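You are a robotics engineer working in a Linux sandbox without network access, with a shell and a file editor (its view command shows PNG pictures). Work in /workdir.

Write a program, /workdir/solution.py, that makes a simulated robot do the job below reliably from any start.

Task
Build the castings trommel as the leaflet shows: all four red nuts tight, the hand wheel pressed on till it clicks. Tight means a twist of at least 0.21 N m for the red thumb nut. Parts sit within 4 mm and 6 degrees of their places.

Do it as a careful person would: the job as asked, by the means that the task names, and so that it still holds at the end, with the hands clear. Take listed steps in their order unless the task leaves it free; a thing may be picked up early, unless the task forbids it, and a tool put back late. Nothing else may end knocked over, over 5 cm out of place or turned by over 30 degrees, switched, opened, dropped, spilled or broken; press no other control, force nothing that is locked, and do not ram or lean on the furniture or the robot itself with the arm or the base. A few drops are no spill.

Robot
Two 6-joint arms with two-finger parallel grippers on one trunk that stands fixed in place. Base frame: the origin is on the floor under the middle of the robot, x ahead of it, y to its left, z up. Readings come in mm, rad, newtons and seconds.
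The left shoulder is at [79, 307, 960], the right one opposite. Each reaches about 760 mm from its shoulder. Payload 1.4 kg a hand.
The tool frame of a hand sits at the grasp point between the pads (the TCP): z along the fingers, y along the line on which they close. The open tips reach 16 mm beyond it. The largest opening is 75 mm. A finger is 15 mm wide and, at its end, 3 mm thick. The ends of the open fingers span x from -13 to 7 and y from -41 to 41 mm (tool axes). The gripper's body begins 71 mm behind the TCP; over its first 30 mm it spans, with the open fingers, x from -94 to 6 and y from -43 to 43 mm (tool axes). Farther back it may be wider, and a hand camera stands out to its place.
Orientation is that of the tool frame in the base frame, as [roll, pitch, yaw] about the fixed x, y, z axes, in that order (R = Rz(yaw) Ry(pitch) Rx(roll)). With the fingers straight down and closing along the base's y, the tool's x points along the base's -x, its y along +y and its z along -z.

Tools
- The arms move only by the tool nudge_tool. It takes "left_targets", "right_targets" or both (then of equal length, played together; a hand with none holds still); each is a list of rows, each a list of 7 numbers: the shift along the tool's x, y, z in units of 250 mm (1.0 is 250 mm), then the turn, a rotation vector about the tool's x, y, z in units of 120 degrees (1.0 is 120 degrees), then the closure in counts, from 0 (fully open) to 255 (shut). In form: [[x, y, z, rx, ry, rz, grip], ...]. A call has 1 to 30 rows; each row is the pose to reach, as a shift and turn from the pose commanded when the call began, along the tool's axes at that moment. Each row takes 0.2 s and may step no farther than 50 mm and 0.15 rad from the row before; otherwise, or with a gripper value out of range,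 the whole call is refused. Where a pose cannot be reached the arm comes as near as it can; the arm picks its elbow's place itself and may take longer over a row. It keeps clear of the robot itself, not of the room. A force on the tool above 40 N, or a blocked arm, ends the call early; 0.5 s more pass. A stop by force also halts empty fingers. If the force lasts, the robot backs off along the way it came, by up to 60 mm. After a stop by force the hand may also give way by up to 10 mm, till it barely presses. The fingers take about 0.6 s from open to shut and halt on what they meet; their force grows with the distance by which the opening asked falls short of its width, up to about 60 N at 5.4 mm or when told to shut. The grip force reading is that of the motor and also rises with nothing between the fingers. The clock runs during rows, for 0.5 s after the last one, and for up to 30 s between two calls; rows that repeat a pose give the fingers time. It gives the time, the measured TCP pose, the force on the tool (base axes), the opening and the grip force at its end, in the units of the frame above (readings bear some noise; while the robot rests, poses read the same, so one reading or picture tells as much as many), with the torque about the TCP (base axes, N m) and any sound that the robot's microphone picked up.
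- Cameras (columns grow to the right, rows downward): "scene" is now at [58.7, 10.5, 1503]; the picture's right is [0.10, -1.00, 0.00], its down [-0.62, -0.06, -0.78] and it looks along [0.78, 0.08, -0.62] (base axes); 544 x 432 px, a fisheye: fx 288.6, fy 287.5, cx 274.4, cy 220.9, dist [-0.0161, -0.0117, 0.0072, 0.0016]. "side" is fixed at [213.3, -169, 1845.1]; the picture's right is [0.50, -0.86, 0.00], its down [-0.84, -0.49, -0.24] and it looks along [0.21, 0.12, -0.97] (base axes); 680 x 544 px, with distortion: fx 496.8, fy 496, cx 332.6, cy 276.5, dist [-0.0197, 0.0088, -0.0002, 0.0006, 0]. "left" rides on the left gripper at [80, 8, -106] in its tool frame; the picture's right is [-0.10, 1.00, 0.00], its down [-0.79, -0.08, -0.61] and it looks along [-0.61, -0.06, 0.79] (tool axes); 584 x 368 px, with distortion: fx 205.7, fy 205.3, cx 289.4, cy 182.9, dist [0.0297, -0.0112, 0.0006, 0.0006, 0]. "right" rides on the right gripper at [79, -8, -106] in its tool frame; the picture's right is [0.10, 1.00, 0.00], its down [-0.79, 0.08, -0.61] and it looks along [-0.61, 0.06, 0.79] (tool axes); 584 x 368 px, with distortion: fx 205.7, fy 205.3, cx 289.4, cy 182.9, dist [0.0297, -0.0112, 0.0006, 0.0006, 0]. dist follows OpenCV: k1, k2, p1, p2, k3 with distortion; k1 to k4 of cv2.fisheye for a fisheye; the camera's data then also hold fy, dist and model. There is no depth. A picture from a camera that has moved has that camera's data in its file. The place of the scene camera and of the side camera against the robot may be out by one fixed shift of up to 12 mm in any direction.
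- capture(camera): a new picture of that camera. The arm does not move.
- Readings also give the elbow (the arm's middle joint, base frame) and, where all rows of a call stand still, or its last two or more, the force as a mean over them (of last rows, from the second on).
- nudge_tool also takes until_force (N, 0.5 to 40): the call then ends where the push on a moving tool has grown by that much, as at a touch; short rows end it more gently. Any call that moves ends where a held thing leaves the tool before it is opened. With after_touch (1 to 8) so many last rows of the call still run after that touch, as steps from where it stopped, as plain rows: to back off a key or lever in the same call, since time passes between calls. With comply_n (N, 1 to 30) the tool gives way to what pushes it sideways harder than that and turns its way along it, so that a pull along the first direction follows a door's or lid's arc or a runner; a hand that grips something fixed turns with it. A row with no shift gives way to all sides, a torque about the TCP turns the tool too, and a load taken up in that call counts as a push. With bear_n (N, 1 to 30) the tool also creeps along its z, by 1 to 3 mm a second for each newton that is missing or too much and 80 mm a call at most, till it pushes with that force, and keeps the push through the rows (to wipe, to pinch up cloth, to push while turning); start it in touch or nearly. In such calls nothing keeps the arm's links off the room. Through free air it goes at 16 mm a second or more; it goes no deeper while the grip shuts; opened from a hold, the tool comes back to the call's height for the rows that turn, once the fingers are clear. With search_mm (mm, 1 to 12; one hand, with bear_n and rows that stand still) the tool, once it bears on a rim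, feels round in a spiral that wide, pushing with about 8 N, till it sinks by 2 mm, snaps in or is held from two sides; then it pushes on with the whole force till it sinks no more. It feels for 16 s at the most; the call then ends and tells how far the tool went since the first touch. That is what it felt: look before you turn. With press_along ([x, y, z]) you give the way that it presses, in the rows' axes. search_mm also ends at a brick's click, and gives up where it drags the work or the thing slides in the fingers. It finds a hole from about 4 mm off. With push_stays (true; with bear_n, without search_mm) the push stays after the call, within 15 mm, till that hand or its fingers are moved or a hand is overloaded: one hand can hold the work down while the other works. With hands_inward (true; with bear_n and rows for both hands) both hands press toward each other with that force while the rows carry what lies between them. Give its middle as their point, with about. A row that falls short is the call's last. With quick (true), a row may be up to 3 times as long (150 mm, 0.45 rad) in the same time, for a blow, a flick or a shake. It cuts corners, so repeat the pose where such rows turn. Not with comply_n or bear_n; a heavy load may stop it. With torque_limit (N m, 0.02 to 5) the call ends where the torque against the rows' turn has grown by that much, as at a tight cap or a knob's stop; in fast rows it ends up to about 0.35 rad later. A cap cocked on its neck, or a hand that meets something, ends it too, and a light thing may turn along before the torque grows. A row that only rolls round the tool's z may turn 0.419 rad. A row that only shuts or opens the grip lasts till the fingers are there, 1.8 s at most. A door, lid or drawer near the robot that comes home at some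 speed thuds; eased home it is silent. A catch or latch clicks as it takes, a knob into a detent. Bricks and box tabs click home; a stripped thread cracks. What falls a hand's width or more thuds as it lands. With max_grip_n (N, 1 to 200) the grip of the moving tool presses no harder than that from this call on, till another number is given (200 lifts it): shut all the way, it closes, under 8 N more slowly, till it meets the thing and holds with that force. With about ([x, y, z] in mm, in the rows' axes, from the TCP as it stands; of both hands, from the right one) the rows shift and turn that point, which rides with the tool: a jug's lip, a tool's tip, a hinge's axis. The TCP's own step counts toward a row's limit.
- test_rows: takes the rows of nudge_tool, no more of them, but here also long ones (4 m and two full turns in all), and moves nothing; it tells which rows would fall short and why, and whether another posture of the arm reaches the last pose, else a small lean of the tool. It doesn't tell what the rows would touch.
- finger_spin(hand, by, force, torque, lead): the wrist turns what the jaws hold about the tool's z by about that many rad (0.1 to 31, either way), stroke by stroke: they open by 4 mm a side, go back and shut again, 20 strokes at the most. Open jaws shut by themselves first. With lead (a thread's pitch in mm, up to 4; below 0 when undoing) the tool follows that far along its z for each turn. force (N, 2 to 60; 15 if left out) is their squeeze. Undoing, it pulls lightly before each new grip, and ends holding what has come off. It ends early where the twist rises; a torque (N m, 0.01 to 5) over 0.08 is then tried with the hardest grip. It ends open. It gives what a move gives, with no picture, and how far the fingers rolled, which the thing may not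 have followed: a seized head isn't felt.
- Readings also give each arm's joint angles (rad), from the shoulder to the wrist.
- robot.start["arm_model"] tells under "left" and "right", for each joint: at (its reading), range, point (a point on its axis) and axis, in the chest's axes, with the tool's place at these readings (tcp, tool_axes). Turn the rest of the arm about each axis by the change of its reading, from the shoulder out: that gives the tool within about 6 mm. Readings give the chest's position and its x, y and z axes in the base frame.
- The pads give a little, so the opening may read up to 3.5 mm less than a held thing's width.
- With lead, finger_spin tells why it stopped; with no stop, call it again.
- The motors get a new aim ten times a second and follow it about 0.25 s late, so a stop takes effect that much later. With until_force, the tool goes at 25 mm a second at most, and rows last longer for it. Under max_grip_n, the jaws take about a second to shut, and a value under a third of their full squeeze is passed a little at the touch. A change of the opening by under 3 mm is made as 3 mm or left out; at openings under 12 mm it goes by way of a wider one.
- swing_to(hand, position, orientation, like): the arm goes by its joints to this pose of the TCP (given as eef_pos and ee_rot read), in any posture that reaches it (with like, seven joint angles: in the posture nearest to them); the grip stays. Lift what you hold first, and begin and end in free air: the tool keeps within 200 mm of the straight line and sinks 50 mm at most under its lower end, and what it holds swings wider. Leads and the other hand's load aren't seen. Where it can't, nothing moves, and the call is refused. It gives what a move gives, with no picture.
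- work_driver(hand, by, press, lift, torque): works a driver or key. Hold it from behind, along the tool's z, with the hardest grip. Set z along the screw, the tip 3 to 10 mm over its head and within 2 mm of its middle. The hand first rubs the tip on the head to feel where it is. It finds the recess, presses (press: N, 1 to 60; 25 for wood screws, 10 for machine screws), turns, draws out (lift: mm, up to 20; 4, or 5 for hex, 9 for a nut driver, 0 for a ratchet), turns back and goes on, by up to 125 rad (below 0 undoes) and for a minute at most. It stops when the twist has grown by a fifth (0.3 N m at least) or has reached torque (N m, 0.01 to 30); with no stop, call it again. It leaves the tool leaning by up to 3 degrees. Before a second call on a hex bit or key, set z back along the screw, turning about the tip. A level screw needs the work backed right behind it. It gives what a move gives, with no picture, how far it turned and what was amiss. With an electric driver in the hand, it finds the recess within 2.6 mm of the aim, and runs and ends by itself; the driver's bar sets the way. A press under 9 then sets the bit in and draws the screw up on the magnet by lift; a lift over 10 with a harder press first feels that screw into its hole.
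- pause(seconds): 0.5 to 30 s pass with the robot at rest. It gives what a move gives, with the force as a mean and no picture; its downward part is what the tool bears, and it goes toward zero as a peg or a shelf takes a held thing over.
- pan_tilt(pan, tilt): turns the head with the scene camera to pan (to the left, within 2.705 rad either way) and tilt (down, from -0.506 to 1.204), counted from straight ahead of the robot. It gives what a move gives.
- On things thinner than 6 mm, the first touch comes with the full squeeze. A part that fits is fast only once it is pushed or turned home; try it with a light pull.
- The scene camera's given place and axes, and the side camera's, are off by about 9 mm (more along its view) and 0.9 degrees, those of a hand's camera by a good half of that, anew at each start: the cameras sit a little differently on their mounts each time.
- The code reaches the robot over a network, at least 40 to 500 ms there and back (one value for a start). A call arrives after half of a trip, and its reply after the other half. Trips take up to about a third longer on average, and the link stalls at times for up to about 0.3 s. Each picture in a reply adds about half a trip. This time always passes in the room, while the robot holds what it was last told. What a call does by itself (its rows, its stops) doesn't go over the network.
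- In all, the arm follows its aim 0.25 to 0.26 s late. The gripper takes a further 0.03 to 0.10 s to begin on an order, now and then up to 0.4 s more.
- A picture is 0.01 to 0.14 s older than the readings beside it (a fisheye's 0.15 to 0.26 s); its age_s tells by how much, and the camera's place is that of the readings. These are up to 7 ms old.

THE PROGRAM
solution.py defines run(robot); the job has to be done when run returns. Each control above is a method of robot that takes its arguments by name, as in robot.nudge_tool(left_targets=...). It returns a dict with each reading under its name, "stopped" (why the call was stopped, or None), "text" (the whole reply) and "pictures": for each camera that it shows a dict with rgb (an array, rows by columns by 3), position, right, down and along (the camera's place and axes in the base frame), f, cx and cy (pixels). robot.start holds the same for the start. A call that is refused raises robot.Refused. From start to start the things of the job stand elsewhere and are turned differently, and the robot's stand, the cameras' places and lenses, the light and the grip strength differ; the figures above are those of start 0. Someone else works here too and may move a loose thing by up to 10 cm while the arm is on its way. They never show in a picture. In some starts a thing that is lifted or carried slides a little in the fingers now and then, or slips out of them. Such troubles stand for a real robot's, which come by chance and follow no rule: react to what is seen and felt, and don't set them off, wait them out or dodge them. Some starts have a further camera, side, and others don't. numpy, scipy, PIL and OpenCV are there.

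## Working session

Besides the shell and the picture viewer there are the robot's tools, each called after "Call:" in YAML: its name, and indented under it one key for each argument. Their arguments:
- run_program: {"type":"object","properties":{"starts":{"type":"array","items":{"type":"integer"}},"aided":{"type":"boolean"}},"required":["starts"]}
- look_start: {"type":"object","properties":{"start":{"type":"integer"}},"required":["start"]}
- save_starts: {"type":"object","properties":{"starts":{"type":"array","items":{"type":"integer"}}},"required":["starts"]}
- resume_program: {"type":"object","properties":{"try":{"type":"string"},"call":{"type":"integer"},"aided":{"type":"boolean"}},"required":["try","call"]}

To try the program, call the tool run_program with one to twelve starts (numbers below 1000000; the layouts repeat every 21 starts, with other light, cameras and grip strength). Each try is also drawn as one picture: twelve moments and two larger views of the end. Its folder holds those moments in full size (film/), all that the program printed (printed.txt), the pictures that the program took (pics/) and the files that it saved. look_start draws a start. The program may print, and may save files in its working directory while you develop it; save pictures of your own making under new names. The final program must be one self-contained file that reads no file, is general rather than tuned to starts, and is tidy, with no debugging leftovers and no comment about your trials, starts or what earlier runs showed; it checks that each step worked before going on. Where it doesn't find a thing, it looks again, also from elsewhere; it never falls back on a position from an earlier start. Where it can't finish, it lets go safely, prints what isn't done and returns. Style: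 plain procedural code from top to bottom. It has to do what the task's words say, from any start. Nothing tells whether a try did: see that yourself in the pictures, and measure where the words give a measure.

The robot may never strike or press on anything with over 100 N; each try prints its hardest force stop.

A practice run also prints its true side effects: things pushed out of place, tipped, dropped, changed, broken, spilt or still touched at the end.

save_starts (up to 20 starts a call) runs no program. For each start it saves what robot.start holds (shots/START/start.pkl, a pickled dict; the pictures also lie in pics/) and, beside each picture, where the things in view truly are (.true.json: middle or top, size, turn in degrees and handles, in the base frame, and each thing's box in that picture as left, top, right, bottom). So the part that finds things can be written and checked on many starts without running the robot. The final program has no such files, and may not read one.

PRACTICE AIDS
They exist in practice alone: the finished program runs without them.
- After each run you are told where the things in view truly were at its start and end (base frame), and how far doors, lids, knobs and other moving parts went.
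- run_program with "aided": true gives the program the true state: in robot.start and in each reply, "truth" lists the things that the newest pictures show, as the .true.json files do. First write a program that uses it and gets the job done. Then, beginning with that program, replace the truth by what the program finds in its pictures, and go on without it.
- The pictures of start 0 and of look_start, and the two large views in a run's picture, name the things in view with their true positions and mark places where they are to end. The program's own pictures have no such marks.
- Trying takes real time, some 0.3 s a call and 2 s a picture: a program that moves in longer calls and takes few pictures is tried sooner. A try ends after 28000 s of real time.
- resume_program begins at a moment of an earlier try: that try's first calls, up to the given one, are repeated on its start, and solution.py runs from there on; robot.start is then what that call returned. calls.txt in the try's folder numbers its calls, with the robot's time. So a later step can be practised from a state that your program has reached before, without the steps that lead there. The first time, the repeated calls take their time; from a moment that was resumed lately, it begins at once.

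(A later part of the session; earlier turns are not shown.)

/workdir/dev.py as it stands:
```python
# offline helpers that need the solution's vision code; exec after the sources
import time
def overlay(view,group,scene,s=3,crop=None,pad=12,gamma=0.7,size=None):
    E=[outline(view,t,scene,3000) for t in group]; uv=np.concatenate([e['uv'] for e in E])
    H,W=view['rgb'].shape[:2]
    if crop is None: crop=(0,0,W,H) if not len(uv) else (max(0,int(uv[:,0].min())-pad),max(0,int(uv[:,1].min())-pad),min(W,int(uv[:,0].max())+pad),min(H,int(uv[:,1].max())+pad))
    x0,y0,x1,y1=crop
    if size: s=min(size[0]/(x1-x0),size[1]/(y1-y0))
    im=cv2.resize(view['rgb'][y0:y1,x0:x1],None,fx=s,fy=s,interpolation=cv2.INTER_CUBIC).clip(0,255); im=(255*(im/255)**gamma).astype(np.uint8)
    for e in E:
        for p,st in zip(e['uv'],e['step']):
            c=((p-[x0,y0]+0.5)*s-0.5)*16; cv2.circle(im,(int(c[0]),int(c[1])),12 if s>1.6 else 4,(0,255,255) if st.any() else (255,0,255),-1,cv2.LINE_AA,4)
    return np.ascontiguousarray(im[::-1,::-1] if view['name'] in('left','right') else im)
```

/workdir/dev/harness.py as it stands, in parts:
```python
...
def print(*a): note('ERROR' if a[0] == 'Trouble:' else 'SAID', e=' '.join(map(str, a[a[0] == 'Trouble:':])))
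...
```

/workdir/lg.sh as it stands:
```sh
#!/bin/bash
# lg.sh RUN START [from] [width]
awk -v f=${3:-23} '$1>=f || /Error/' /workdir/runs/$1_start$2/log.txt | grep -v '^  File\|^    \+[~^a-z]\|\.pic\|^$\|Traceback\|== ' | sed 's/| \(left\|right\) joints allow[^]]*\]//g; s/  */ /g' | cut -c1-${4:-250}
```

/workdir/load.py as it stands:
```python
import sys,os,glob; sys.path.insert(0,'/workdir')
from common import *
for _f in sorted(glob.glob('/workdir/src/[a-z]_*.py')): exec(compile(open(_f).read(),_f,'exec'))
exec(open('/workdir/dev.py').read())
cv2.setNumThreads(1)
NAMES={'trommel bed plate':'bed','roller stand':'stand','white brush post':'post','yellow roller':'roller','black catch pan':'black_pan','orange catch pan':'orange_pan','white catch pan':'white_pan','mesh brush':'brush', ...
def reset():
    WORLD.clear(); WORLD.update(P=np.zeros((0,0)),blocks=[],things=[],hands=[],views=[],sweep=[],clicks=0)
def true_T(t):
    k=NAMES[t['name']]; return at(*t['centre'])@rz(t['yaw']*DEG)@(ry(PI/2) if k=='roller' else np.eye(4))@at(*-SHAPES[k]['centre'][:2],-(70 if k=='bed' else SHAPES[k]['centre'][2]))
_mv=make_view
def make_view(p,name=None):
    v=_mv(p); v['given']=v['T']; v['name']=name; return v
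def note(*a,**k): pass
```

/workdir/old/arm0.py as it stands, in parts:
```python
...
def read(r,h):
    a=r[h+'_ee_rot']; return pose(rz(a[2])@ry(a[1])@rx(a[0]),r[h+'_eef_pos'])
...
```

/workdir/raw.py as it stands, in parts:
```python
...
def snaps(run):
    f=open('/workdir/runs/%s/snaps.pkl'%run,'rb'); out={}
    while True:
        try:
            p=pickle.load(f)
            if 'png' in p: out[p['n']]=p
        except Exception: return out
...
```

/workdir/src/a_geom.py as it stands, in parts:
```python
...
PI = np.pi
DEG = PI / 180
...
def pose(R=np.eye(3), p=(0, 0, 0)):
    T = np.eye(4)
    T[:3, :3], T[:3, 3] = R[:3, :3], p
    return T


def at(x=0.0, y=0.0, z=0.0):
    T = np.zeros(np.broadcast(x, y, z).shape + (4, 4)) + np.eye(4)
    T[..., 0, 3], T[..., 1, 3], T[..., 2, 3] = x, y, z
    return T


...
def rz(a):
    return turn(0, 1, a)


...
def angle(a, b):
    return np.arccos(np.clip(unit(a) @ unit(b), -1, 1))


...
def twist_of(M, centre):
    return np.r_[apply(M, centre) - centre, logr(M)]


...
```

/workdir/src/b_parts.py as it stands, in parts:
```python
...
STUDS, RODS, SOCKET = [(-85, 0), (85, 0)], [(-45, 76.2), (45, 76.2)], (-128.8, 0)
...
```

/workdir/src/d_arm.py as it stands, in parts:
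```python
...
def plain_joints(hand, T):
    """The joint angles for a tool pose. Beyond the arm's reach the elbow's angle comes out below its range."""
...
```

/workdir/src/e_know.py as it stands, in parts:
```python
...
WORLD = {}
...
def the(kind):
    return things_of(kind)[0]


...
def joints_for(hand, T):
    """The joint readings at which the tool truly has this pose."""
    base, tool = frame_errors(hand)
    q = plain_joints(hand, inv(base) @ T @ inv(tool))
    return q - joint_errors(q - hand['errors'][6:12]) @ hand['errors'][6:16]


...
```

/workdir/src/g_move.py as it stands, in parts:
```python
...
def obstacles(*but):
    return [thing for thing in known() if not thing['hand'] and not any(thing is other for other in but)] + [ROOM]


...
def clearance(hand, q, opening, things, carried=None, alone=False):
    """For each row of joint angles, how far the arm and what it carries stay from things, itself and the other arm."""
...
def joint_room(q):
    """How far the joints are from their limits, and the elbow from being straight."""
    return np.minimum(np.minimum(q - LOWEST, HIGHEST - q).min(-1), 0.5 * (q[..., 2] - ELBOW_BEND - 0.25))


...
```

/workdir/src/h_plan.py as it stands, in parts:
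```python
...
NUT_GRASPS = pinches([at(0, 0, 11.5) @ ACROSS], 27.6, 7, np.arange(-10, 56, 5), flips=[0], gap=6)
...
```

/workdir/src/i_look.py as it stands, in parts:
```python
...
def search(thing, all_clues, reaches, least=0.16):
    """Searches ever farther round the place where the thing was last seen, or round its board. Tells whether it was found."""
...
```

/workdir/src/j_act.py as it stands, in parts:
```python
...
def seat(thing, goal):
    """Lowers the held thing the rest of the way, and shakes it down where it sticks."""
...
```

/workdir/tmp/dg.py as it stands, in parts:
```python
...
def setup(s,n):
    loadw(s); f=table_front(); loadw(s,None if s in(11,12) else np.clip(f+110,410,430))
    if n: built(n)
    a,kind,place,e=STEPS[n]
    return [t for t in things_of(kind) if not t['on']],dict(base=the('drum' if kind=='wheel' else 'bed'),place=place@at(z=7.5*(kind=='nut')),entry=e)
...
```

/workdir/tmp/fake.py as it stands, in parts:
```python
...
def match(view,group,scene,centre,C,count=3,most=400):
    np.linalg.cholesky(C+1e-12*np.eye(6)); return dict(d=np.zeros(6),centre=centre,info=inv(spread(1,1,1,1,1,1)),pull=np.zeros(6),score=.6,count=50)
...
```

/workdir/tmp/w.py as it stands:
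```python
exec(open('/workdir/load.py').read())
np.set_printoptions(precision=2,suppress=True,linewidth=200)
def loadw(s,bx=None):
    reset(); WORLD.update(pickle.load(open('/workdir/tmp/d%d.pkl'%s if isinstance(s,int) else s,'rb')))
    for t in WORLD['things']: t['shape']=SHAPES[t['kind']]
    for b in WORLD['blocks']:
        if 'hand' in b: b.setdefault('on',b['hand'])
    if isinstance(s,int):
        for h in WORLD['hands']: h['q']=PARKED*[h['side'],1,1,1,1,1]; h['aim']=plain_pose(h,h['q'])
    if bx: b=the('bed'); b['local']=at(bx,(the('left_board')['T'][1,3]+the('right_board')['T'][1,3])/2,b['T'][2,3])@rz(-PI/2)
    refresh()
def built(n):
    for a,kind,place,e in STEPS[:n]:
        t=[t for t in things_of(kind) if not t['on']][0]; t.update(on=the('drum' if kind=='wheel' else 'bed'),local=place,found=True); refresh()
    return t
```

```bash
cd /workdir && cat tmp/fr.py; grep -a "^ *\(19[4-9]\|20[0-9]\|21[01]\) " runs/014_start1065/log.txt | sed 's/  */ /g' | cut -c1-150; python3 tmp/fr.py 014_start1065 195 206; python3 tmp/fr.py 014_start1068 246 253
```

```text
import pickle,sys,numpy as np
np.set_printoptions(precision=0,suppress=True,linewidth=200)
f=open(f'/workdir/runs/{sys.argv[1]}/snaps.pkl','rb'); a,b=int(sys.argv[2]),int(sys.argv[3])
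while 1:
    try: p=pickle.load(f)
    except EOFError: break
    if 'call' in p and a<=p['n']<=b: r=p['r']; print(p['n'],p['call'][:5],*[np.array(r[k]) for k in ('left_force','right_force','left_eef_pos','right_eef_pos')])
 194 497 stroke by=4.81 M=0.12 w=27.30 miss=[-2.5 -0.7 -1.8 -0. 0.4 0.1]
 195 503 stroke by=5.25 M=0.10 w=27.90 miss=[-2.5 -2.8 -1.6 -0. 0.6 -0.1]
 196 508 stroke by=5.69 M=0.09 w=27.30 miss=[-9.5 -7.1 -2.8 -0.4 1.7 -1. ]
 197 518 stroke by=6.12 M=0.41 w=27.60 miss=[-19.6 14.3 -3.5 3.7 4. 1.4]
 201 525 snug w=29.10 r=[ 10 81 107]
 206 536 .pic c=left f=bed:0.11(3.2) nut:0.08(7.8)
 208 542 .pic c=left f=bed:0.13(1.4) nut:0.19(10.9)
 211 552 ERROR e=a nut has come off
 211 552 .pic c=right f=bed:0.08(1.6) nut:0.07(11.8)
195 nudge [-7.  3.  2.] [1. 1. 0.] [432.  53. 789.] [ 324. -397. 1148.]
196 nudge [-0. -4.  0.] [ 0. -0.  0.] [425.  49. 788.] [ 324. -397. 1148.]
197 nudge [-12.   5.   1.] [ 0.  0. -0.] [416.  70. 786.] [ 324. -397. 1148.]
198 nudge [  9. -14.  -2.] [ 0. -0.  0.] [432.   8. 793.] [ 324. -397. 1148.]
199 nudge [ 0.  0. -2.] [ 1. -0.  1.] [430.   3. 794.] [ 324. -397. 1148.]
200 nudge [ 8. -9. -1.] [1. 0. 0.] [428.   5. 794.] [ 324. -397. 1148.]
201 nudge [ 11. -14.  -7.] [0. 0. 1.] [425.   5. 795.] [ 324. -397. 1148.]
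202 nudge [-2.  2. -1.] [-0. -0.  1.] [425.   6. 794.] [ 324. -398. 1148.]
203 nudge [ 2. -1. -1.] [0. 0. 0.] [424.   4. 794.] [ 324. -397. 1148.]
204 nudge [1. 1. 0.] [ 1. -1.  1.] [427.   2. 795.] [ 324. -397. 1148.]
205 nudge [ 2. -1. -1.] [ 1. -0.  0.] [420.  -4. 845.] [ 324. -397. 1148.]
246 nudge [ 2. -2.  2.] [1. 0. 2.] [410.  42. 789.] [ 324. -396. 1151.]
247 nudge [ 1. -3. -0.] [0. 1. 0.] [406.  48. 782.] [ 324. -396. 1151.]
248 nudge [ 4. -4. -0.] [1. 0. 0.] [409.  45. 789.] [ 324. -396. 1151.]
249 nudge [-10.   5.   2.] [ 0.  1. -0.] [409.  45. 786.] [ 324. -396. 1151.]
250 nudge [-19.   6.   7.] [1. 0. 1.] [373.  75. 788.] [ 323. -396. 1151.]
251 nudge [ 2. -5.  5.] [0. 0. 1.] [380.  41. 788.] [ 323. -396. 1151.]
252 nudge [-12.   7.   6.] [-0. -0. -0.] [385.  61. 788.] [ 323. -396. 1151.]
253 nudge [-4. -1.  4.] [1. 0. 0.] [369.  57. 794.] [ 323. -396. 1151.]
```

```bash
cd /workdir && cat > tmp/fa.py <<'EOF'
# aim vs measured: fa.py RUN_startS a b [hand]
exec(open('/workdir/load.py').read())
np.set_printoptions(precision=0,suppress=True,linewidth=200)
f=open(f'/workdir/runs/{sys.argv[1]}/snaps.pkl','rb'); a,b=int(sys.argv[2]),int(sys.argv[3]); t0=0
while 1:
    try: p=pickle.load(f)
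    except EOFError: break
    if p['n']>b: break
    if 'call' not in p: continue
    r=p['r']
    if a<=p['n']:
        for i,n in enumerate(('left','right')):
            if n+'_targets' in p['k']:
                h=dict(shoulder=np.array([60,300-600*i,960.]),side=1-2*i); rows=p['k'][n+'_targets']
                T=pose(Rotation.from_euler('xyz',r[n+'_ee_rot']).as_matrix(),r[n+'_eef_pos']); d=twist_of(p['aim'][i]@inv(T),T[:3,3])/[1,1,1,DEG,DEG,DEG]
                print(p['n'],n[0],len(rows),'%.1fs'%(r['t']-t0),'pos',T[:3,3],'aim-',d,'q',p['q'][i]/DEG,'F',np.array(r[n+'_force']),'w',r[n+'_width'],(r['stopped'] or '')[:60],*[l for l in r['text'].split('\n') if len(sys.argv)>4 and not l.startswith(('left_','right_','chest','t:','head'))])
    t0=r['t']
EOF
python3 tmp/fa.py 014_start1065 191 198 | sed 's/\. / /g; s/  */ /g'; python3 tmp/fa.py 014_start1068 246 252 t| sed 's/\. / /g; s/  */ /g'; python3 tmp/fa.py 014_start1050 130 133 | sed 's/\. / /g; s/  */ /g'
```

```text
191 l 21 5.6s pos [432 53 790.] aim- [ 1 6 -4 0 1 0.] q [-31 42 91 34 18 58.] F [-7 2 1.] w 28.8 
192 l 21 5.6s pos [432 54 789.] aim- [ 1 5 -3 0 0 0.] q [-31 42 91 34 18 58.] F [-6 1 1.] w 27.6 
193 l 21 5.5s pos [432 54 790.] aim- [ 1 5 -4 0 1 0.] q [-31 42 92 34 18 58.] F [-10 3 1.] w 28.8 
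194 l 21 5.6s pos [432 56 788.] aim- [ 1 4 -3 0 1 -0.] q [-31 42 92 34 18 58.] F [-7 2 0.] w 27.3 
195 l 21 5.4s pos [432 53 789.] aim- [ 1 6 -3 0 0 0.] q [-31 42 91 34 18 58.] F [-7 3 2.] w 27.9 
196 l 21 5.4s pos [425 49 788.] aim- [ 8 10 -2 1 -1 1.] q [-32 42 91 35 19 58.] F [-0 -4 0.] w 27.3 
197 l 21 10.0s pos [416 70 786.] aim- [ 17 -11 -1 -3 -3 -1.] q [-31 42 92 38 17 57.] F [-12 5 1.] w 27.6 
198 l 13 3.8s pos [432 8 793.] aim- [-2 42 -7 7 2 3.] q [ -38 48 79 49 -14 -103.] F [ 9 -14 -2.] w 29.1 
246 l 8 2.2s pos [410 42 789.] aim- [-1 4 -6 1 0 -0.] q [ -38 51 75 63 -19 -110.] F [ 2 -2 2.] w 37.8 left joints allow a turn about the tool's z of: [4.014, 0.0] stops so far: 5
247 l 12 3.6s pos [406 48 782.] aim- [-2 2 -1 -0 1 -0.] q [-35 41 95 30 11 28.] F [ 1 -3 -0.] w 27.3 left joints allow a turn about the tool's z of: [1.571, -2.618] stops so far: 5
248 l 19 7.2s pos [409 45 789.] aim- [-5 5 -8 1 1 -0.] q [-34 41 94 31 11 28.] F [ 4 -4 -0.] w 28.8 left joints allow a turn about the tool's z of: [1.571, -2.618] stops so far: 5
249 l 19 5.6s pos [409 45 786.] aim- [-5 6 -5 1 1 -1.] q [-34 41 94 30 11 27.] F [-10 5 2.] w 29.1 left joints allow a turn about the tool's z of: [1.571, -2.618] stops so far: 5
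250 l 19 5.1s pos [373 75 788.] aim- [ 31 -25 -7 -9 -5 -5.] q [-36 40 95 40 6 22.] F [-19 6 7.] w 26.7 left joints allow a turn about the tool's z of: [1.571, -2.618] stops so far: 5
251 l 18 9.4s pos [380 41 788.] aim- [24 9 -6 1 -5 -1.] q [-36 40 94 35 15 25.] F [ 2 -5 5.] w 27.9 left joints allow a turn about the tool's z of: [1.571, -2.618] stops so far: 5
252 l 19 6.1s pos [385 61 788.] aim- [ 19 -11 -7 -3 -4 -1.] q [-34 40 94 37 12 27.] F [-12 7 6.] w 0.0 left joints allow a turn about the tool's z of: [1.571, -2.618] stops so far: 5
130 r 15 4.5s pos [405 65 793.] aim- [-6 6 -5 0 0 1.] q [49 59 58 59 22 83.] F [ -8 -15 1.] w 28.8 
131 r 15 4.1s pos [404 66 794.] aim- [-5 5 -6 0 1 0.] q [49 58 59 59 22 83.] F [ -8 -14 1.] w 29.0 
132 r 15 4.5s pos [405 65 794.] aim- [-6 6 -7 0 0 0.] q [49 59 59 59 22 83.] F [ -8 -13 -0.] w 27.2 
133 r 15 4.8s pos [406 65 794.] aim- [-7 7 -7 1 1 0.] q [49 59 59 59 23 83.] F [ -8 -13 2.] w 28.0 
```

```bash
cd /workdir && cat > tmp/ns.py <<'EOF'
# nut statistics: ns.py RUN
import sys,re,glob,numpy as np
for d in sorted(glob.glob('/workdir/runs/%s_start*'%sys.argv[1])):
    cur=None; out=[]
    for l in open(d+'/log.txt'):
        m=re.search(r'(\d+) +\d+ plan strokes hand=(\w)\w+ cost=(\S+) k=(\d+)',l)
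        if m: cur=dict(n=m[1],h=m[2],sw=float(m[3]),k=m[4],s=[],snug=[],end=''); out.append(cur)
        m=re.search(r'stroke by=(\S+) M=(\S+) w=(\S+) miss=\[(.*)\]',l)
        if m: cur['s'].append([float(m[1]),float(m[2]),float(m[3])]+[float(x) for x in m[4].split()])
        m=re.search(r'snug w=(\S+) r=\[(.*)\]',l)
        if m: cur['snug'].append([int(x) for x in m[2].split()])
        m=re.search(r'nut height h=(\S+)',l)
        if m and cur: cur['end']+=' h%.1f'%float(m[1])
    for c in out:
        s=np.array(c['s']).reshape(-1,9); hi=s[s[:,1]>.33,0]
        print(d[-4:],c['n'],c['h'],'%.0f/%s'%(c['sw'],c['k']),'n%d'%len(s),*(['M%.0f'%(100*np.median(s[:,1])),'miss%.0f/%.0f'%(np.median(np.hypot(s[:,3],s[:,4])),np.hypot(s[:,3],s[:,4]).max()),'z%.0f'%np.median(s[:,5]),'hi',*hi[:2]] if len(s) else []),'|',*['%d:%d'%(len(x),max(x)) for x in c['snug']],c['end'])
EOF
python3 tmp/ns.py 014
```

```text
1050 123 r 105/20 n21 M11 miss7/9 z1 hi 6.12 | 6:96  h0.2
1050 244 r 30/25 n75 M23 miss2/4 z-2 hi 0.17 0.25 | 6:100  h0.6
1053 72 l 60/20 n37 M13 miss2/17 z-1 hi | 9:42 6:96  h0.8
1053 158 l 45/20 n4 M8 miss12/16 z18 hi 0.5 | 
1053 175 l 45/20 n34 M58 miss6/13 z-4 hi 0.25 0.38 | 
1053 220 l 45/20 n50 M12 miss2/7 z-2 hi 3.75 5.0 | 4:107  h0.7
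1053 684 l 128/25 n18 M12 miss5/24 z-2 hi | 6:106  h1.1
1053 733 l 112/30 n20 M12 miss3/5 z-1 hi 6.25 | 12:122  h0.7
1054 127 l 45/20 n50 M14 miss1/2 z-1 hi | 10:88 2:103  h0.1
1054 217 r 45/20 n50 M10 miss1/4 z-2 hi | 9:126  h0.7
1054 484 l 120/30 n19 M12 miss4/19 z-0 hi | 17:102  h-0.1
1054 553 l 98/35 n23 M13 miss3/5 z-2 hi | 15:55 7:97  h-0.1
1056 157 l 45/20 n50 M13 miss2/4 z-0 hi | 6:97  h0.4
1056 241 r 45/20 n50 M10 miss1/3 z0 hi 6.12 | 7:102  h0.5
1057 179 l 45/20 n50 M15 miss7/21 z13 hi | 7:39 6:102  h0.4
1057 271 r 45/20 n50 M10 miss2/5 z-2 hi 6.12 6.25 | 2:96  h0.3
1057 551 l 112/30 n20 M12 miss3/5 z-2 hi | 5:96  h1.6
1057 614 r 90/35 n25 M11 miss4/23 z-3 hi | 14:49 1:104  h-0.2
1060 177 l 45/20 n50 M14 miss2/5 z-2 hi 6.12 | 6:95  h0.6
1060 274 r 45/20 n50 M9 miss3/4 z-2 hi | 3:95  h0.4
1060 564 l 112/30 n20 M12 miss4/4 z-4 hi | 10:96  h1.0
1060 628 r 98/30 n23 M10 miss3/5 z-2 hi 6.23 | 5:100  h-0.2
1061 118 l 45/20 n50 M14 miss2/8 z-1 hi 6.25 | 7:114  h0.7
1061 202 r 45/20 n50 M13 miss3/8 z-1 hi 6.25 | 2:105  h0.8
1061 479 l 120/25 n19 M11 miss4/26 z2 hi | 19:101  h-0.2
1061 544 r 112/30 n20 M12 miss3/8 z-2 hi | 5:99  h-0.2
1063 159 l 135/20 n17 M12 miss3/4 z-1 hi 6.38 | 6:102  h0.7
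1063 218 r 45/20 n50 M11 miss9/10 z13 hi | 7:11 7:32 7:23 7:36 7:17 7:18 7:12 7:19 7:21  h0.6
1063 354 r 45/20 n3 M74 miss8/10 z-1 hi 0.25 0.38 | 
1063 367 r 45/20 n11 M31 miss4/6 z0 hi 0.12 0.38 | 2:130  h0.4
1063 596 l 180/5 n12 M11 miss1/2 z-1 hi | 12:102  h0.8
1063 646 l 165/10 n14 M9 miss6/27 z-0 hi | 9:103  h0.5
1065 178 l 158/20 n14 M15 miss3/24 z-2 hi 6.12 | 3:107 
1068 159 l 45/20 n50 M13 miss1/5 z-1 hi 6.12 6.25 | 6:105  h0.5
1068 241 l 135/20 n17 M13 miss42/44 z-6 hi 1.5 | 20:18 20:14 20:19 20:14 20:14 20:16 20:13 20:13 20:18 
1069 138 l 45/20 n50 M13 miss1/11 z-0 hi 6.25 | 8:118  h0.6
1069 222 r 45/20 n50 M12 miss3/4 z-4 hi 2.75 | 7:103  h0.6
1069 479 l 142/20 n16 M11 miss4/6 z-2 hi 6.33 | 4:98  h1.0
1069 525 l 120/30 n19 M13 miss5/27 z-2 hi | 6:97  h0.5
1070 125 l 45/20 n50 M14 miss2/8 z1 hi 6.25 | 10:84 4:119  h4.1
1070 230 l 45/20 n33 M42 miss5/7 z-0 hi 0.12 0.25 | 2:103  h0.4
1070 291 r 45/20 n50 M11 miss3/5 z-2 hi 6.12 6.25 | 2:102  h0.4
1070 549 l 180/5 n12 M11 miss3/4 z-2 hi | 6:96  h1.9
1070 602 l 112/30 n20 M9 miss3/9 z-1 hi | 2:95  h1.1
```

```bash
cd /workdir && c(){ sed 's/\. / /g; s/\.\]/]/g; s/  */ /g; s/\(left\|right\) joints allow a turn about the tool.s z of//'; }; ./lg.sh 014 1053 684 100 | grep stroke | head -12 | awk '{print $1,$7,$8,$9,$10}' | tr '\n' ';'; echo; ./lg.sh 014 1057 179 100 | grep 'stroke\|grasp' | head -16 | awk '{print $1,$6,$7,$8,$9,$10}' | tr '\n' ';'; echo;  python3 tmp/fa.py 014_start1063 222 227 t | c;  python3 tmp/fa.py 014_start1053 161 166 t | c
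```

```text
684 k=25 spot=False closing=-127.50 ;689 miss=[-0.4 4.8 -3.6 1.2;690 miss=[-0.2 5.3 -2.8 1.1;691 miss=[-0.8 4.9 -2.1 1.2;692 miss=[-0.4 4.6 -1.3 1.;693 miss=[-0.7 3. -1.8 0.8;694 miss=[-0.7 3.9 -2.5 0.8;695 miss=[-0.4 5. -2.4 1.3;696 miss=[-0.2 4.9 -2.7 0.8;697 miss=[ 0. 4.6 -0.9;698 miss=[-0.2 4. -2.9 0.8;699 miss=[-0.2 4.4 -2.4 1.;
179 cost=45.00 k=20 spot=False closing=-157.50 ;184 -6.2 -6.3 -16.1]  ;185 w=0.00 miss=[ 5.7 -7.8 17.8;186 w=8.10 miss=[ 0. -7.4 16.;187 w=8.10 miss=[ 1.1 -7.8 16.6;188 w=8.10 miss=[ 0.9 -7.8 16.3;189 w=8.10 miss=[ 0.2 -7.2 16.1;190 w=8.10 miss=[ 0.1 -6.9 15.4;191 w=8.10 miss=[ 0.6 -7.4 15.5;192 w=8.10 miss=[ 0.8 -8. 15.8;193 w=8.10 miss=[ 0.2 -7.8 15.4;194 w=8.10 miss=[ 0.2 -7.5 14.9;195 w=8.10 miss=[ 0.1 -7.4 14.6;196 w=8.10 miss=[ 0.3 -7.4 14.7;197 w=8.10 miss=[ 0.8 -7.6 14.7;198 w=8.50 miss=[ 0.5 -7.8 14.7;
222 r 8 3.0s pos [374 36 806] aim- [ 3 2 -3 0 -0 0] q [47 43 86 34 7 23] F [-1 -1 2] w 38.0 : [1.571, -2.443] stops so far: 3
223 r 9 2.6s pos [382 47 807] aim- [ -2 -7 -24 -1 1 0] q [47 43 85 33 7 23] F [-4 -1 8] w 38.0 : [1.571, -2.443] stops so far: 3
224 r 7 3.9s pos [384 47 807] aim- [ -8 -2 -23 -1 2 -0] q [48 49 74 50 18 69] F [-1 -2 6] w 0.0 : [0.698, -3.316] stops so far: 3
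225 r 9 4.5s pos [384 50 807] aim- [ -8 -5 -23 -1 2 -0] q [49 49 73 49 18 69] F [ -7 -10 7] w 0.0 : [0.698, -3.316] stops so far: 3
226 r 9 4.6s pos [383 51 807] aim- [ -6 -5 -23 -1 1 -0] q [49 49 73 50 18 69] F [-5 -7 5] w 0.0 : [0.698, -3.316] stops so far: 3
227 r 9 4.8s pos [386 52 806] aim- [ -9 -7 -22 -2 2 -0] q [49 50 73 49 18 69] F [-5 -8 4] w 8.4 : [0.698, -3.316] stops so far: 3
161 l 8 2.6s pos [461 76 815] aim- [-4 1 -9 0 1 -0] q [-31 40 88 36 -17 -51] F [ 0 -1 1] w 37.7 : [2.967, -1.047]
162 l 8 2.3s pos [461 72 809] aim- [ -1 6 -22 0 1 0] q [-32 41 88 35 -17 -50] F [-2 -0 8] w 37.7 : [2.967, -1.047]
163 l 7 7.4s pos [461 76 811] aim- [ 0 5 -19 0 0 0] q [-30 38 94 25 -3 -5] F [-3 2 9] w 0.0 : [2.094, -1.92]
164 l 9 4.2s pos [473 72 813] aim- [-11 9 -21 1 3 0] q [-30 38 94 22 -3 -5] F [ 2 -3 5] w 0.0 : [2.094, -1.92]
165 l 9 1.4s pos [473 72 814] aim- [-12 10 -23 1 3 0] q [-30 38 94 22 -3 -5] F [-1 1 0] w 38.0 left hand out of reach, approached as far as the arm can: row 1 (row 1: the arm can't take that pose from this posture; short by 0.0 mm and 0.052 rad) : [2.094, -1.92]
166 l 9 2.9s pos [448 81 782] aim- [13 1 9 3 -2 -7] q [-29 39 100 19 -2 -13] F [-2 -4 7] w 33.6 : [2.094, -1.92]
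```

```bash
cd /workdir && c(){ sed 's/\. / /g; s/\.\]/]/g; s/  */ /g; s/\(left\|right\) joints allow a turn about the tool.s z of//'; }; for s in 1053 1054 1057 1061 1063 1069; do grep -a " stroke by" runs/014_start$s/log.txt | sed 's/\[/ /' | awk -v s=$s '$1>470 && $8*$8+$9*$9>200 {print s,$1,$4,$5,$6,$8,$9,$10}'; done;  python3 tmp/fa.py 014_start1061 484 503 | c | cut -c1-100;
```

```text
1053 706 by=6.38 M=0.00 w=0.00 1.4 -23.7 4.7
1054 507 by=6.33 M=0.11 w=1.50 3.6 -18.2 7.3
1057 643 by=6.25 M=0.08 w=1.10 -22.5 4.6 -7.3
1061 503 by=6.33 M=0.09 w=0.00 -2.2 25.5 1.9
1063 665 by=6.42 M=-0.05 w=0.00 0. -26.6 2.8
1069 548 by=6.33 M=-0.04 w=0.00 -6.7 26.6 -4.9
484 l 9 2.7s pos [479 55 892] aim- [ -1 3 -11 1 1 0] q [-33 42 67 56 -22 -58] F [0 0 1] w 37.7 
485 l 11 3.7s pos [486 64 890] aim- [-1 0 -8 -0 1 0] q [-26 43 66 58 23 65] F [-11 3 0] w 27.3 
486 l 17 4.8s pos [487 66 891] aim- [-2 -1 -8 -0 1 -0] q [-26 43 67 58 23 65] F [1 1 1] w 28.8 
487 l 17 5.0s pos [486 65 890] aim- [-1 -1 -7 -1 1 -0] q [-26 43 67 58 22 65] F [-11 4 0] w 29.0 
488 l 17 5.2s pos [487 65 892] aim- [-2 -0 -9 0 1 0] q [-26 42 67 58 23 65] F [ 4 -2 2] w 27.3 
489 l 17 4.9s pos [487 66 890] aim- [-2 -1 -7 -0 1 -0] q [-26 43 67 58 23 64] F [-13 4 -0] w 29.0 
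490 l 17 5.3s pos [486 64 891] aim- [-1 -0 -8 -1 1 -0] q [-26 42 67 57 22 64] F [-1 0 0] w 28.7 
491 l 17 4.9s pos [486 65 890] aim- [-1 -1 -7 -1 1 0] q [-26 43 66 59 22 65] F [-13 5 0] w 27.3 
492 l 17 5.0s pos [487 66 891] aim- [-2 -1 -8 0 1 -0] q [-25 42 67 57 23 65] F [-13 4 -0] w 28.9 
493 l 17 4.9s pos [486 65 890] aim- [-0 -0 -7 -0 1 -0] q [-26 42 67 57 23 64] F [-13 5 -0] w 28.9 
494 l 17 5.5s pos [487 65 890] aim- [-2 -1 -7 -1 1 0] q [-26 43 66 58 23 65] F [-14 5 -1] w 27.2 
495 l 17 4.9s pos [487 66 890] aim- [-2 -2 -7 -0 1 -0] q [-25 42 67 58 23 65] F [-8 4 -0] w 29.0 
496 l 17 5.6s pos [487 64 890] aim- [-1 0 -7 0 1 -0] q [-26 42 67 57 23 64] F [-3 1 -0] w 28.7 
497 l 17 5.0s pos [487 66 891] aim- [-2 -1 -8 -0 1 -0] q [-26 42 67 58 22 65] F [ 0 -0 1] w 27.2 
498 l 17 5.1s pos [486 64 890] aim- [-1 -0 -7 -0 1 -0] q [-26 42 67 57 22 64] F [-9 4 0] w 28.9 
499 l 17 5.4s pos [487 65 889] aim- [-1 -1 -6 -0 1 -0] q [-26 42 67 57 23 64] F [-2 0 1] w 28.8 
500 l 17 4.9s pos [486 64 890] aim- [-1 0 -7 -1 1 0] q [-26 43 67 58 22 65] F [-13 4 0] w 27.2 
501 l 17 4.9s pos [487 65 891] aim- [-1 -1 -8 -0 1 -0] q [-26 42 66 58 23 65] F [-9 3 -0] w 28.8 
502 l 17 5.6s pos [487 64 890] aim- [-1 0 -7 -0 1 -0] q [-26 43 66 58 23 65] F [-4 3 1] w 28.4 
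503 l 17 5.6s pos [485 86 890] aim- [ 1 -22 -7 -4 0 -2] q [-25 42 66 61 20 65] F [ 6 -2 -0] w 0.0 st
```

```bash
cd /workdir && c(){ sed 's/\. / /g; s/\.\]/]/g; s/  */ /g; s/\(left\|right\) joints allow a turn about the tool.s z of//'; }; awk '$1>=155 && $1<=245' runs/014_start1050/log.txt | grep -av 'watch\|tall' | c | cut -c1-110 | head -48; python3 snap.py 014_start1050 161 172 174 178 --s 1 --cols 2
```

```text
 155 388 snug w=27.20 r=[12 24 40 57 75 96]
 159 393 .pic c=right f=bed:0.11(2.7) nut:0.23(12.8)
 161 399 nut height h=0.25
 161 399 .pic c=right f=bed:0.12(1.0) nut:0.68(18.8)
 161 399 == nut True real=708 cpu=50
 162 399 plan nut hand=right cost=0.40 k=6 spot=False
 162 399 .pic c=scene f=
 164 405 .pic c=right f=right:0.70(3.1) nut:0.72(2.1)
 166 410 at grasp miss=[-6.4 2.9 -3.5]
 167 412 shut width=28.70 due=27.60
 170 417 .pic c=right f=bed:0.11(3.6) nut:0.66(1.0)
 172 420 hover off=[-2 0.4 5.6] attempt=0
 172 420 .pic c=right f=bed:0.09(0.8)
 173 424 peck off=[ 2.9 -6.4 -9.6]
 174 425 down off=[-0.5 1.7 -0 ]
 177 428 .pic c=right f=bed:0.10(1.0) nut:0.11(2.6)
 179 434 .pic c=right f=bed:0.12(2.1) nut:0.10(9.9)
 182 443 misfit nut found=True shift=[ 1.7 -6.5 -13.9] turn=6.27
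 182 443 .pic c=left f=bed:0.13(2.0) nut:0.35(23.9)
 184 448 .pic c=left f=bed:0.10(1.2) nut:0.15(14.7)
 187 457 misfit nut found=True shift=[ -2.2 -10.2 -15.2] turn=6.54
 187 457 ERROR e=the nut does not sit in its place
 187 457 .pic c=right f=bed:0.11(4.0) nut:0.44(6.7)
 192 465 .pic c=scene f=bed:0.11(2.6)
 193 465 .pic c=scene f=table:0.47(12.7) bed:0.46(0.9) left_:0.42(3.5) right:0.42(3.4)
 195 471 .pic c=right f=right:0.47(2.9) bed:0.55(2.3)
 197 474 .pic c=right f=right:0.55(4.0) bed:0.58(1.4)
 199 479 .pic c=right f=right:0.54(3.0)
 201 482 .pic c=right f=right:0.62(0.4) bed:0.58(1.8)
 204 489 .pic c=left f=left_:0.55(3.3) bed:0.47(0.7)
 206 492 .pic c=left f=left_:0.47(2.3) bed:0.55(2.2)
 208 497 .pic c=left f=left_:0.45(3.7)
 210 500 ends fits=[50.8 45.5]
 210 500 board fit=49.97
 210 500 board fit=46.16
 210 500 found r=tab lea32 bed21 lef16 rig12 dru39 ora37 bla42 whe45 bru43 rol rol rol rol nut50 nut43 nut46 n
 210 500 .pic c=left f=left_:0.54(1.1) bed:0.60(2.5)
 211 500 plan nut hand=right cost=0.46 k=8 spot=False
 211 500 .pic c=scene f=
 214 513 ERROR e=the nut is not where it was
 214 513 .pic c=right f=right:0.61(2.7) left_:0.54(2.2) bed:0.62(2.0) nut:0.06(0.8)
 219 521 .pic c=scene f=bed:0.49(1.2) left_:0.47(4.2) right:0.43(2.3)
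 220 521 .pic c=scene f=
 221 521 .pic c=scene f=bed:0.49(1.0)
 223 526 .pic c=right f=right:0.73(0.8) bed:0.58(1.2)
 225 529 plan nut hand=right cost=0.46 k=8 spot=False
 225 529 .pic c=right f=right:0.62(2.8) bed:0.59(1.5)
 227 533 .pic c=right f=right:0.57(2.4) left_:0.58(2.6) bed:0.58(0.4) nut:0.73(0.5)Traceback (most recent call last):
  File "/workdir/snap.py", line 22, in <module>
    p=S[n]; v=snap_view(p); th,parts=snap_things(p)
      ~^^^
KeyError: 174
```

```bash
cd /workdir && cat > tmp/c.sh <<'EOF'
sed 's/\. / /g; s/\.\]/]/g; s/  */ /g; s/\[ /[/g; s/\(left\|right\) joints allow a turn about the tool.s z of: \[[^]]*\]//g; s/the commanded pose is now the measured one//g'
EOF
python3 tmp/fa.py 014_start1050 146 159 t | sh tmp/c.sh | cut -c1-230; ls runs/014_start1050 runs/014_start1050/film
```

```text
146 r 15 4.5s pos [406 64 794] aim- [-7 7 -7 0 1 1] q [49 59 59 59 22 83] F [-7 -11 0] w 27.2 
147 r 15 4.6s pos [405 65 794] aim- [-6 6 -6 0 1 0] q [49 58 59 58 22 83] F [2 -2 0] w 29.0 
148 r 15 4.4s pos [404 66 792] aim- [-5 5 -4 1 0 -1] q [49 59 59 59 22 82] F [-7 -14 0] w 28.3 
149 r 10 3.1s pos [395 65 788] aim- [9 -1 2 -3 -7 10] q [45 50 77 32 -9 -12] F [-4 -4 -0] w 29.4 
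150 r 3 1.3s pos [395 67 789] aim- [-2 2 1 -0 -0 -1] q [45 49 79 30 -8 -6] F [5 3 2] w 29.0 
151 r 1 1.2s pos [398 66 790] aim- [-5 4 1 1 1 -1] q [46 48 80 28 -4 0] F [-4 -5 1] w 27.6 
152 r 1 0.9s pos [397 66 790] aim- [-4 5 -0 1 1 -2] q [46 48 81 27 -1 6] F [-2 -3 1] w 27.3 
153 r 1 0.9s pos [397 67 791] aim- [-2 9 -3 2 1 -3] q [47 48 81 28 1 11] F [3 1 1] w 27.2 
154 r 1 1.1s pos [397 66 791] aim- [-6 5 -8 1 2 -4] q [47 48 82 27 2 15] F [8 6 2] w 27.2 
155 r 1 0.9s pos [398 66 791] aim- [-3 11 -3 3 2 -5] q [47 48 82 28 4 17] F [4 1 1] w 27.2 
156 r 4 1.6s pos [399 65 792] aim- [-1 2 -1 0 1 -0] q [47 47 82 28 4 16] F [9 10 -1] w 27.0 
157 r 5 1.9s pos [400 65 793] aim- [-1 0 -2 -0 0 0] q [47 47 82 28 4 16] F [-0 -0 0] w 36.0 
158 r 6 2.0s pos [397 58 842] aim- [-1 -0 2 -0 -0 0] q [47 41 81 34 4 16] F [-1 -0 0] w 36.0 
runs/014_start1050:
calls.txt
cp_106.pkl
cp_161.pkl
cp_23.pkl
cp_334.pkl
cp_364.pkl
cp_598.pkl
cp_599.pkl
cp_73.pkl
cp_89.pkl
film
film.png
log.txt
pics
printed.txt
snaps.pkl
solution.py

runs/014_start1050/film:
00_0s.png
01_43s.png
02_133s.png
03_211s.png
04_399s.png
05_521s.png
06_688s.png
07_812s.png
08_1005s.png
09_1135s.png
10_1257s.png
11_1376s.png
```

```bash
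cd /workdir && cat > tmp/tt.py <<'EOF'
# truth track: tt.py RUN_startS name [a b]: prints when the thing's truth changes
import pickle,sys,numpy as np
f=open(f'/workdir/runs/{sys.argv[1]}/snaps.pkl','rb'); last={}; a,b=(map(int,sys.argv[3:5]) if sys.argv[3:] else (0,1e9)); pn=0
while 1:
    try: p=pickle.load(f)
    except EOFError: break
    if p.get('truth') and a<=p['n']<=b:
        tr=p['truth']; tr=tr if isinstance(tr,list) else sum([v if isinstance(v,list) else v.get('things',[]) for v in tr.values()],[])
        for i,t in enumerate([t for t in tr if sys.argv[2] in t['name']]):
            v=np.array(list(t.get('middle') or t.get('centre') or t.get('center'))+[t.get('yaw_deg',t.get('yaw',0)),t.get('tilt_deg',t.get('tilt',0))])
            if i not in last or np.abs(v-last[i][1]).max()>2.5: print('%s->%d'%(last.get(i,[0])[0],p['n']),i,np.rint(v).astype(int),end='; '); last[i]=[p['n'],v]
            last[i][0]=p['n']
print()
EOF
python3 tmp/tt.py 014_start1050 bed || python3 - <<'EOF'
import pickle
f=open('/workdir/runs/014_start1050/snaps.pkl','rb')
while 1:
    p=pickle.load(f)
    if p.get('truth'): print(str(p['truth'])[:600]); break
EOF
```

```text
0->5 0 [530 -30 810 -90   0]; 32->48 0 [410 -30 810 -89   0]; 125->159 0 [471  14 810 -22   0]; 367->375 0 [501 -60 810 -30   0]; 
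```

```bash
cd /workdir && export OMP_NUM_THREADS=1 OPENBLAS_NUM_THREADS=1 && cat > tmp/t1.py <<'EOF'
__name__='x'; exec(open('tmp/dg.py').read())
np.set_printoptions(precision=1)
ts,goal=setup(3,2); hand=WORLD['hands'][0]; seat=the('bed')['T']@at(*STUDS[0],26)
for k in (4,5,6,7):
  for z in (1,3,6):
    G=NUT_GRASPS[k]['G']; a=np.arange(0,91,7.5)*DEG
    best=None
    for o in (0,PI):
        tools=seat@at(z=z)@rz(a+o)@G; q=joints_for(hand,tools)
        if joint_room(q).min()>-.5 or best is None: best=clearance(hand,q,38.,obstacles(),alone=True)
    print('tilt %.0f z %d'%(angle(G[:3,2],-Z)/DEG,z),best)
print(NUT_GRASPS[6]['G'])
EOF
python3 tmp/t1.py; for s in 1053 1054 1056 1057 1060 1061 1063 1069 1070; do echo -n "$s: "; python3 tmp/tt.py 014_start$s bed; done; grep -ah "at grasp" runs/014_start*/log.txt | sed 's/\[/ /;s/\]/ /' | awk '{n++; for(i=6;i<9;i++){s[i]+=$i*$i; m[i]+=$i; if($i*$i>9)b[i]++}} END{for(i=6;i<9;i++) print m[i]/n, sqrt(s[i]/n), b[i], n}'
```

```text
tilt 10 z 1 [-8.2 -1.   2.2  0.3 -1.2  1.6  1.7  2.   0.7 -0.7  0.9  1.6  2.6]
tilt 10 z 3 [-8.2 -1.   2.2  0.3 -1.2  2.1  2.5  2.1  0.7 -0.7  0.9  1.7  2.6]
tilt 10 z 6 [-8.2 -1.   2.2  0.3 -0.6  2.1  2.5  2.5  0.7 -0.6  0.9  2.1  2.6]
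tilt 15 z 1 [-3.2  1.4  4.6  2.6  1.   0.5  1.8  0.8  2.8  0.2  1.5  1.4  2.6]
tilt 15 z 3 [-3.2  1.4  4.6  2.6  1.   0.5  1.8  0.8  2.9  0.2  1.5  1.4  2.6]
tilt 15 z 6 [-3.2  1.4  4.6  2.6  1.6  1.6  1.8  1.8  2.9  1.6  1.6  1.8  2.6]
tilt 20 z 1 [ 3.7  5.1  5.   4.6  2.6  1.  -0.1  2.3  3.1  1.7 -0.1  1.   2.6]
tilt 20 z 3 [ 3.7  5.1  6.1  4.6  2.6  1.  -0.1  2.3  3.1  1.7 -0.1  1.   2.6]
tilt 20 z 6 [3.7 5.1 6.1 4.6 2.6 1.2 1.2 2.3 4.2 2.3 1.2 1.2 2.6]
tilt 25 z 1 [ 5.   4.   4.   2.1  0.3 -1.1  0.7  2.4  1.6 -0.2 -0.8  0.7  2.6]
tilt 25 z 3 [ 5.9  6.   4.3  2.1  0.3 -1.1  0.7  2.4  1.6 -0.2 -0.8  0.7  2.6]
tilt 25 z 6 [6.7 6.6 4.3 2.1 0.3 0.3 0.7 4.  3.6 0.3 0.3 0.7 2.6]
[[-0.  -1.   0.  -0. ]
 [-0.9  0.   0.3 -3.9]
 [-0.3  0.  -0.9 22.1]
 [ 0.   0.   0.   1. ]]
1053: 0->5 0 [466 172 810 -90   0]; 
1054: 0->5 0 [530  70 810 -90   0]; 32->46 0 [436  68 810 -89   0]; 
1056: 0->5 0 [530  20 810 -90   0]; 64->80 0 [424   9 810 -90   0]; 
1057: 0->5 0 [502  28 810   8   0]; 45->68 0 [476  26 810 -88   0]; 80->91 0 [431  21 810 -91   0]; 
1060: 0->5 0 [ 504   24  810 -170    0]; 45->66 0 [478  12 810 -91   0]; 78->90 0 [417  17 810 -91   0]; 
1061: 0->5 0 [454  18 810 -89   0]; 32->42 0 [409  18 810 -90   0]; 
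1063: 0->5 0 [447 118 810  -9   0]; 44->63 0 [435 128 810 -91   0]; 75->85 0 [385 128 810 -91   0]; 
1069: 0->5 0 [385 149 810 177   0]; 32->64 0 [426 118 810 -88   0]; 
1070: 0->5 0 [581  68 810 -88   0]; 32->51 0 [415  76 810 -90   0]; 127->204 0 [405  65 810 -80   0]; 
-0.429123 2.49532 39 285
0.0491228 1.36444 12 285
-0.515789 2.56843 16 285
```

```bash
cd /workdir && export OMP_NUM_THREADS=1 OPENBLAS_NUM_THREADS=1 && cat > tmp/calls.py <<'EOF'
exec(open('/workdir/load.py').read())
import re,glob,os
def calls_of(d):
    if os.path.exists(d+'/calls.pkl'): return pickle.load(open(d+'/calls.pkl','rb'))
    f=open(d+'/snaps.pkl','rb'); C={}
    while 1:
        try: p=pickle.load(f)
        except EOFError: break
        p.pop('png',None); C[p['n']]=p
    pickle.dump(C,open(d+'/calls.pkl','wb')); return C
def hands_of(d): return pickle.load(open(sorted(glob.glob(d+'/cp_*'))[0],'rb'))['hands']
EOF
cat > tmp/t1.py <<'EOF'
exec(open('/workdir/tmp/calls.py').read())
np.set_printoptions(precision=0,suppress=True,linewidth=200)
A=[]
for d in sorted(glob.glob('runs/014_start*')):
    C=calls_of(d); H=hands_of(d); kind=''
    for l in open(d+'/log.txt'):
        m=re.search(r'plan (\w+)|(drag) option',l)
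        if m: kind=m[1] or m[2]
        m=re.match(r' *(\d+) +\d+ at grasp miss=\[(.*)\]',l)
        if m:
            n=int(m[1]); miss=np.array([float(x) for x in m[2].split()]); i=int('right_targets' in C[n]['k'])
            e=[1000*(plain_joints(H[i],C[k]['aim'][i])-C[k]['q'][i]) for k in (n-1,n)]
            A.append(np.r_[e[0],e[1]])
            if abs(miss[2])>3.5 or abs(miss[0])>5.5 or abs(miss[1])>3.5: print(d[-4:],n,kind[:4],'lr'[i],miss,e[0],e[1])
A=np.array(A); print(np.median(abs(A),0),np.percentile(abs(A),90,axis=0))
EOF
python3 tmp/t1.py | sh tmp/c.sh
```

```text
1050 94 stan l [-6 2 1] [1 20 7 -18 -2 2] [-7 4 5 -4 -3 -3]
1050 166 nut r [-6 3 -4] [1 16 -7 3 3 -8] [-6 4 21 -22 -7 -5]
1050 229 nut r [-8 0 0] [-4 9 -0 2 -6 0] [3 11 8 -12 -2 -3]
1053 76 stro l [-8 -4 -15] [-2 10 9 -9 1 3] [10 44 32 -51 4 -1]
1053 162 stro l [-3 -2 -16] [-2 16 7 -5 3 5] [12 43 17 -40 5 3]
1053 179 stro l [5 6 4] [2 25 -92 102 5 2] [4 -0 3 -20 6 6]
1053 388 roll l [-4 -4 1] [4 4 8 -5 9 3] [2 8 10 -17 0 8]
1053 532 oran l [-7 3 -4] [-7 15 -1 -6 2 -9] [-5 10 10 -9 -6 -9]
1053 585 post l [-5 4 -1] [-5 12 15 -19 -0 -13] [-6 7 7 -5 -8 -0]
1053 779 drum l [-6 0 -1] [3 8 7 -4 1 10] [3 6 10 -14 1 1]
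1054 221 stro r [-10 2 -3] [0 13 8 -13 -0 -2] [-7 12 9 -1 -10 -7]
1056 145 nut r [-6 4 -1] [-2 12 -14 6 -5 -1] [-4 7 8 -8 -6 -1]
1056 245 stro r [-4 2 -6] [3 10 -2 -5 -4 3] [-10 22 22 -29 -7 -15]
1056 329 roll l [-7 -2 -4] [2 9 -0 2 3 9] [6 6 19 -20 3 2]
1056 393 blac r [-3 5 -16] [-5 16 -1 -8 6 -11] [-9 38 29 -37 -4 0]
1057 184 stro l [-6 -6 -16] [-2 8 10 -6 -4 -4] [15 42 31 -43 8 9]
1057 460 whit r [-9 -2 -3] [2 4 12 -12 15 3] [3 6 18 -10 -0 -0]
1060 398 roll l [-10 1 -4] [-2 4 17 -20 -2 -1] [-8 14 7 -1 -11 -8]
1061 269 roll l [-6 -2 -1] [4 8 7 -7 3 0] [9 9 12 -24 6 7]
1061 484 stro l [-2 -1 -4] [1 5 6 -8 9 8] [6 25 -3 4 6 3]
1061 533 nut r [-8 5 -2] [-3 -11 21 -5 0 -3] [-4 9 15 -16 -5 -6]
1061 639 whee r [-8 -7 -2] [4 14 13 -15 10 8] [5 10 11 -2 4 5]
1063 207 nut l [-8 -0 -3] [-4 -0 16 -10 9 -4] [-6 4 20 -16 -8 -9]
1063 223 stro r [-8 3 -16] [-4 14 -12 -8 -5 -6] [-7 46 19 -34 -1 -8]
1065 148 stan l [-4 5 -1] [4 12 -1 3 -16 9] [-7 7 11 -16 -6 -2]
1069 142 stro l [-7 -4 -16] [-1 8 11 -13 2 8] [10 49 27 -48 3 2]
1069 226 stro r [-6 1 -1] [-1 14 10 -12 -4 -7] [-2 7 5 -2 -5 -6]
1070 374 roll l [-8 1 -3] [-5 2 14 -12 -11 -2] [-6 15 -0 1 -4 -4]
[3 9 8 8 4 4 5 9 9 9 5 5] [7 16 20 18 12 11 8 14 18 18 9 9]
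```

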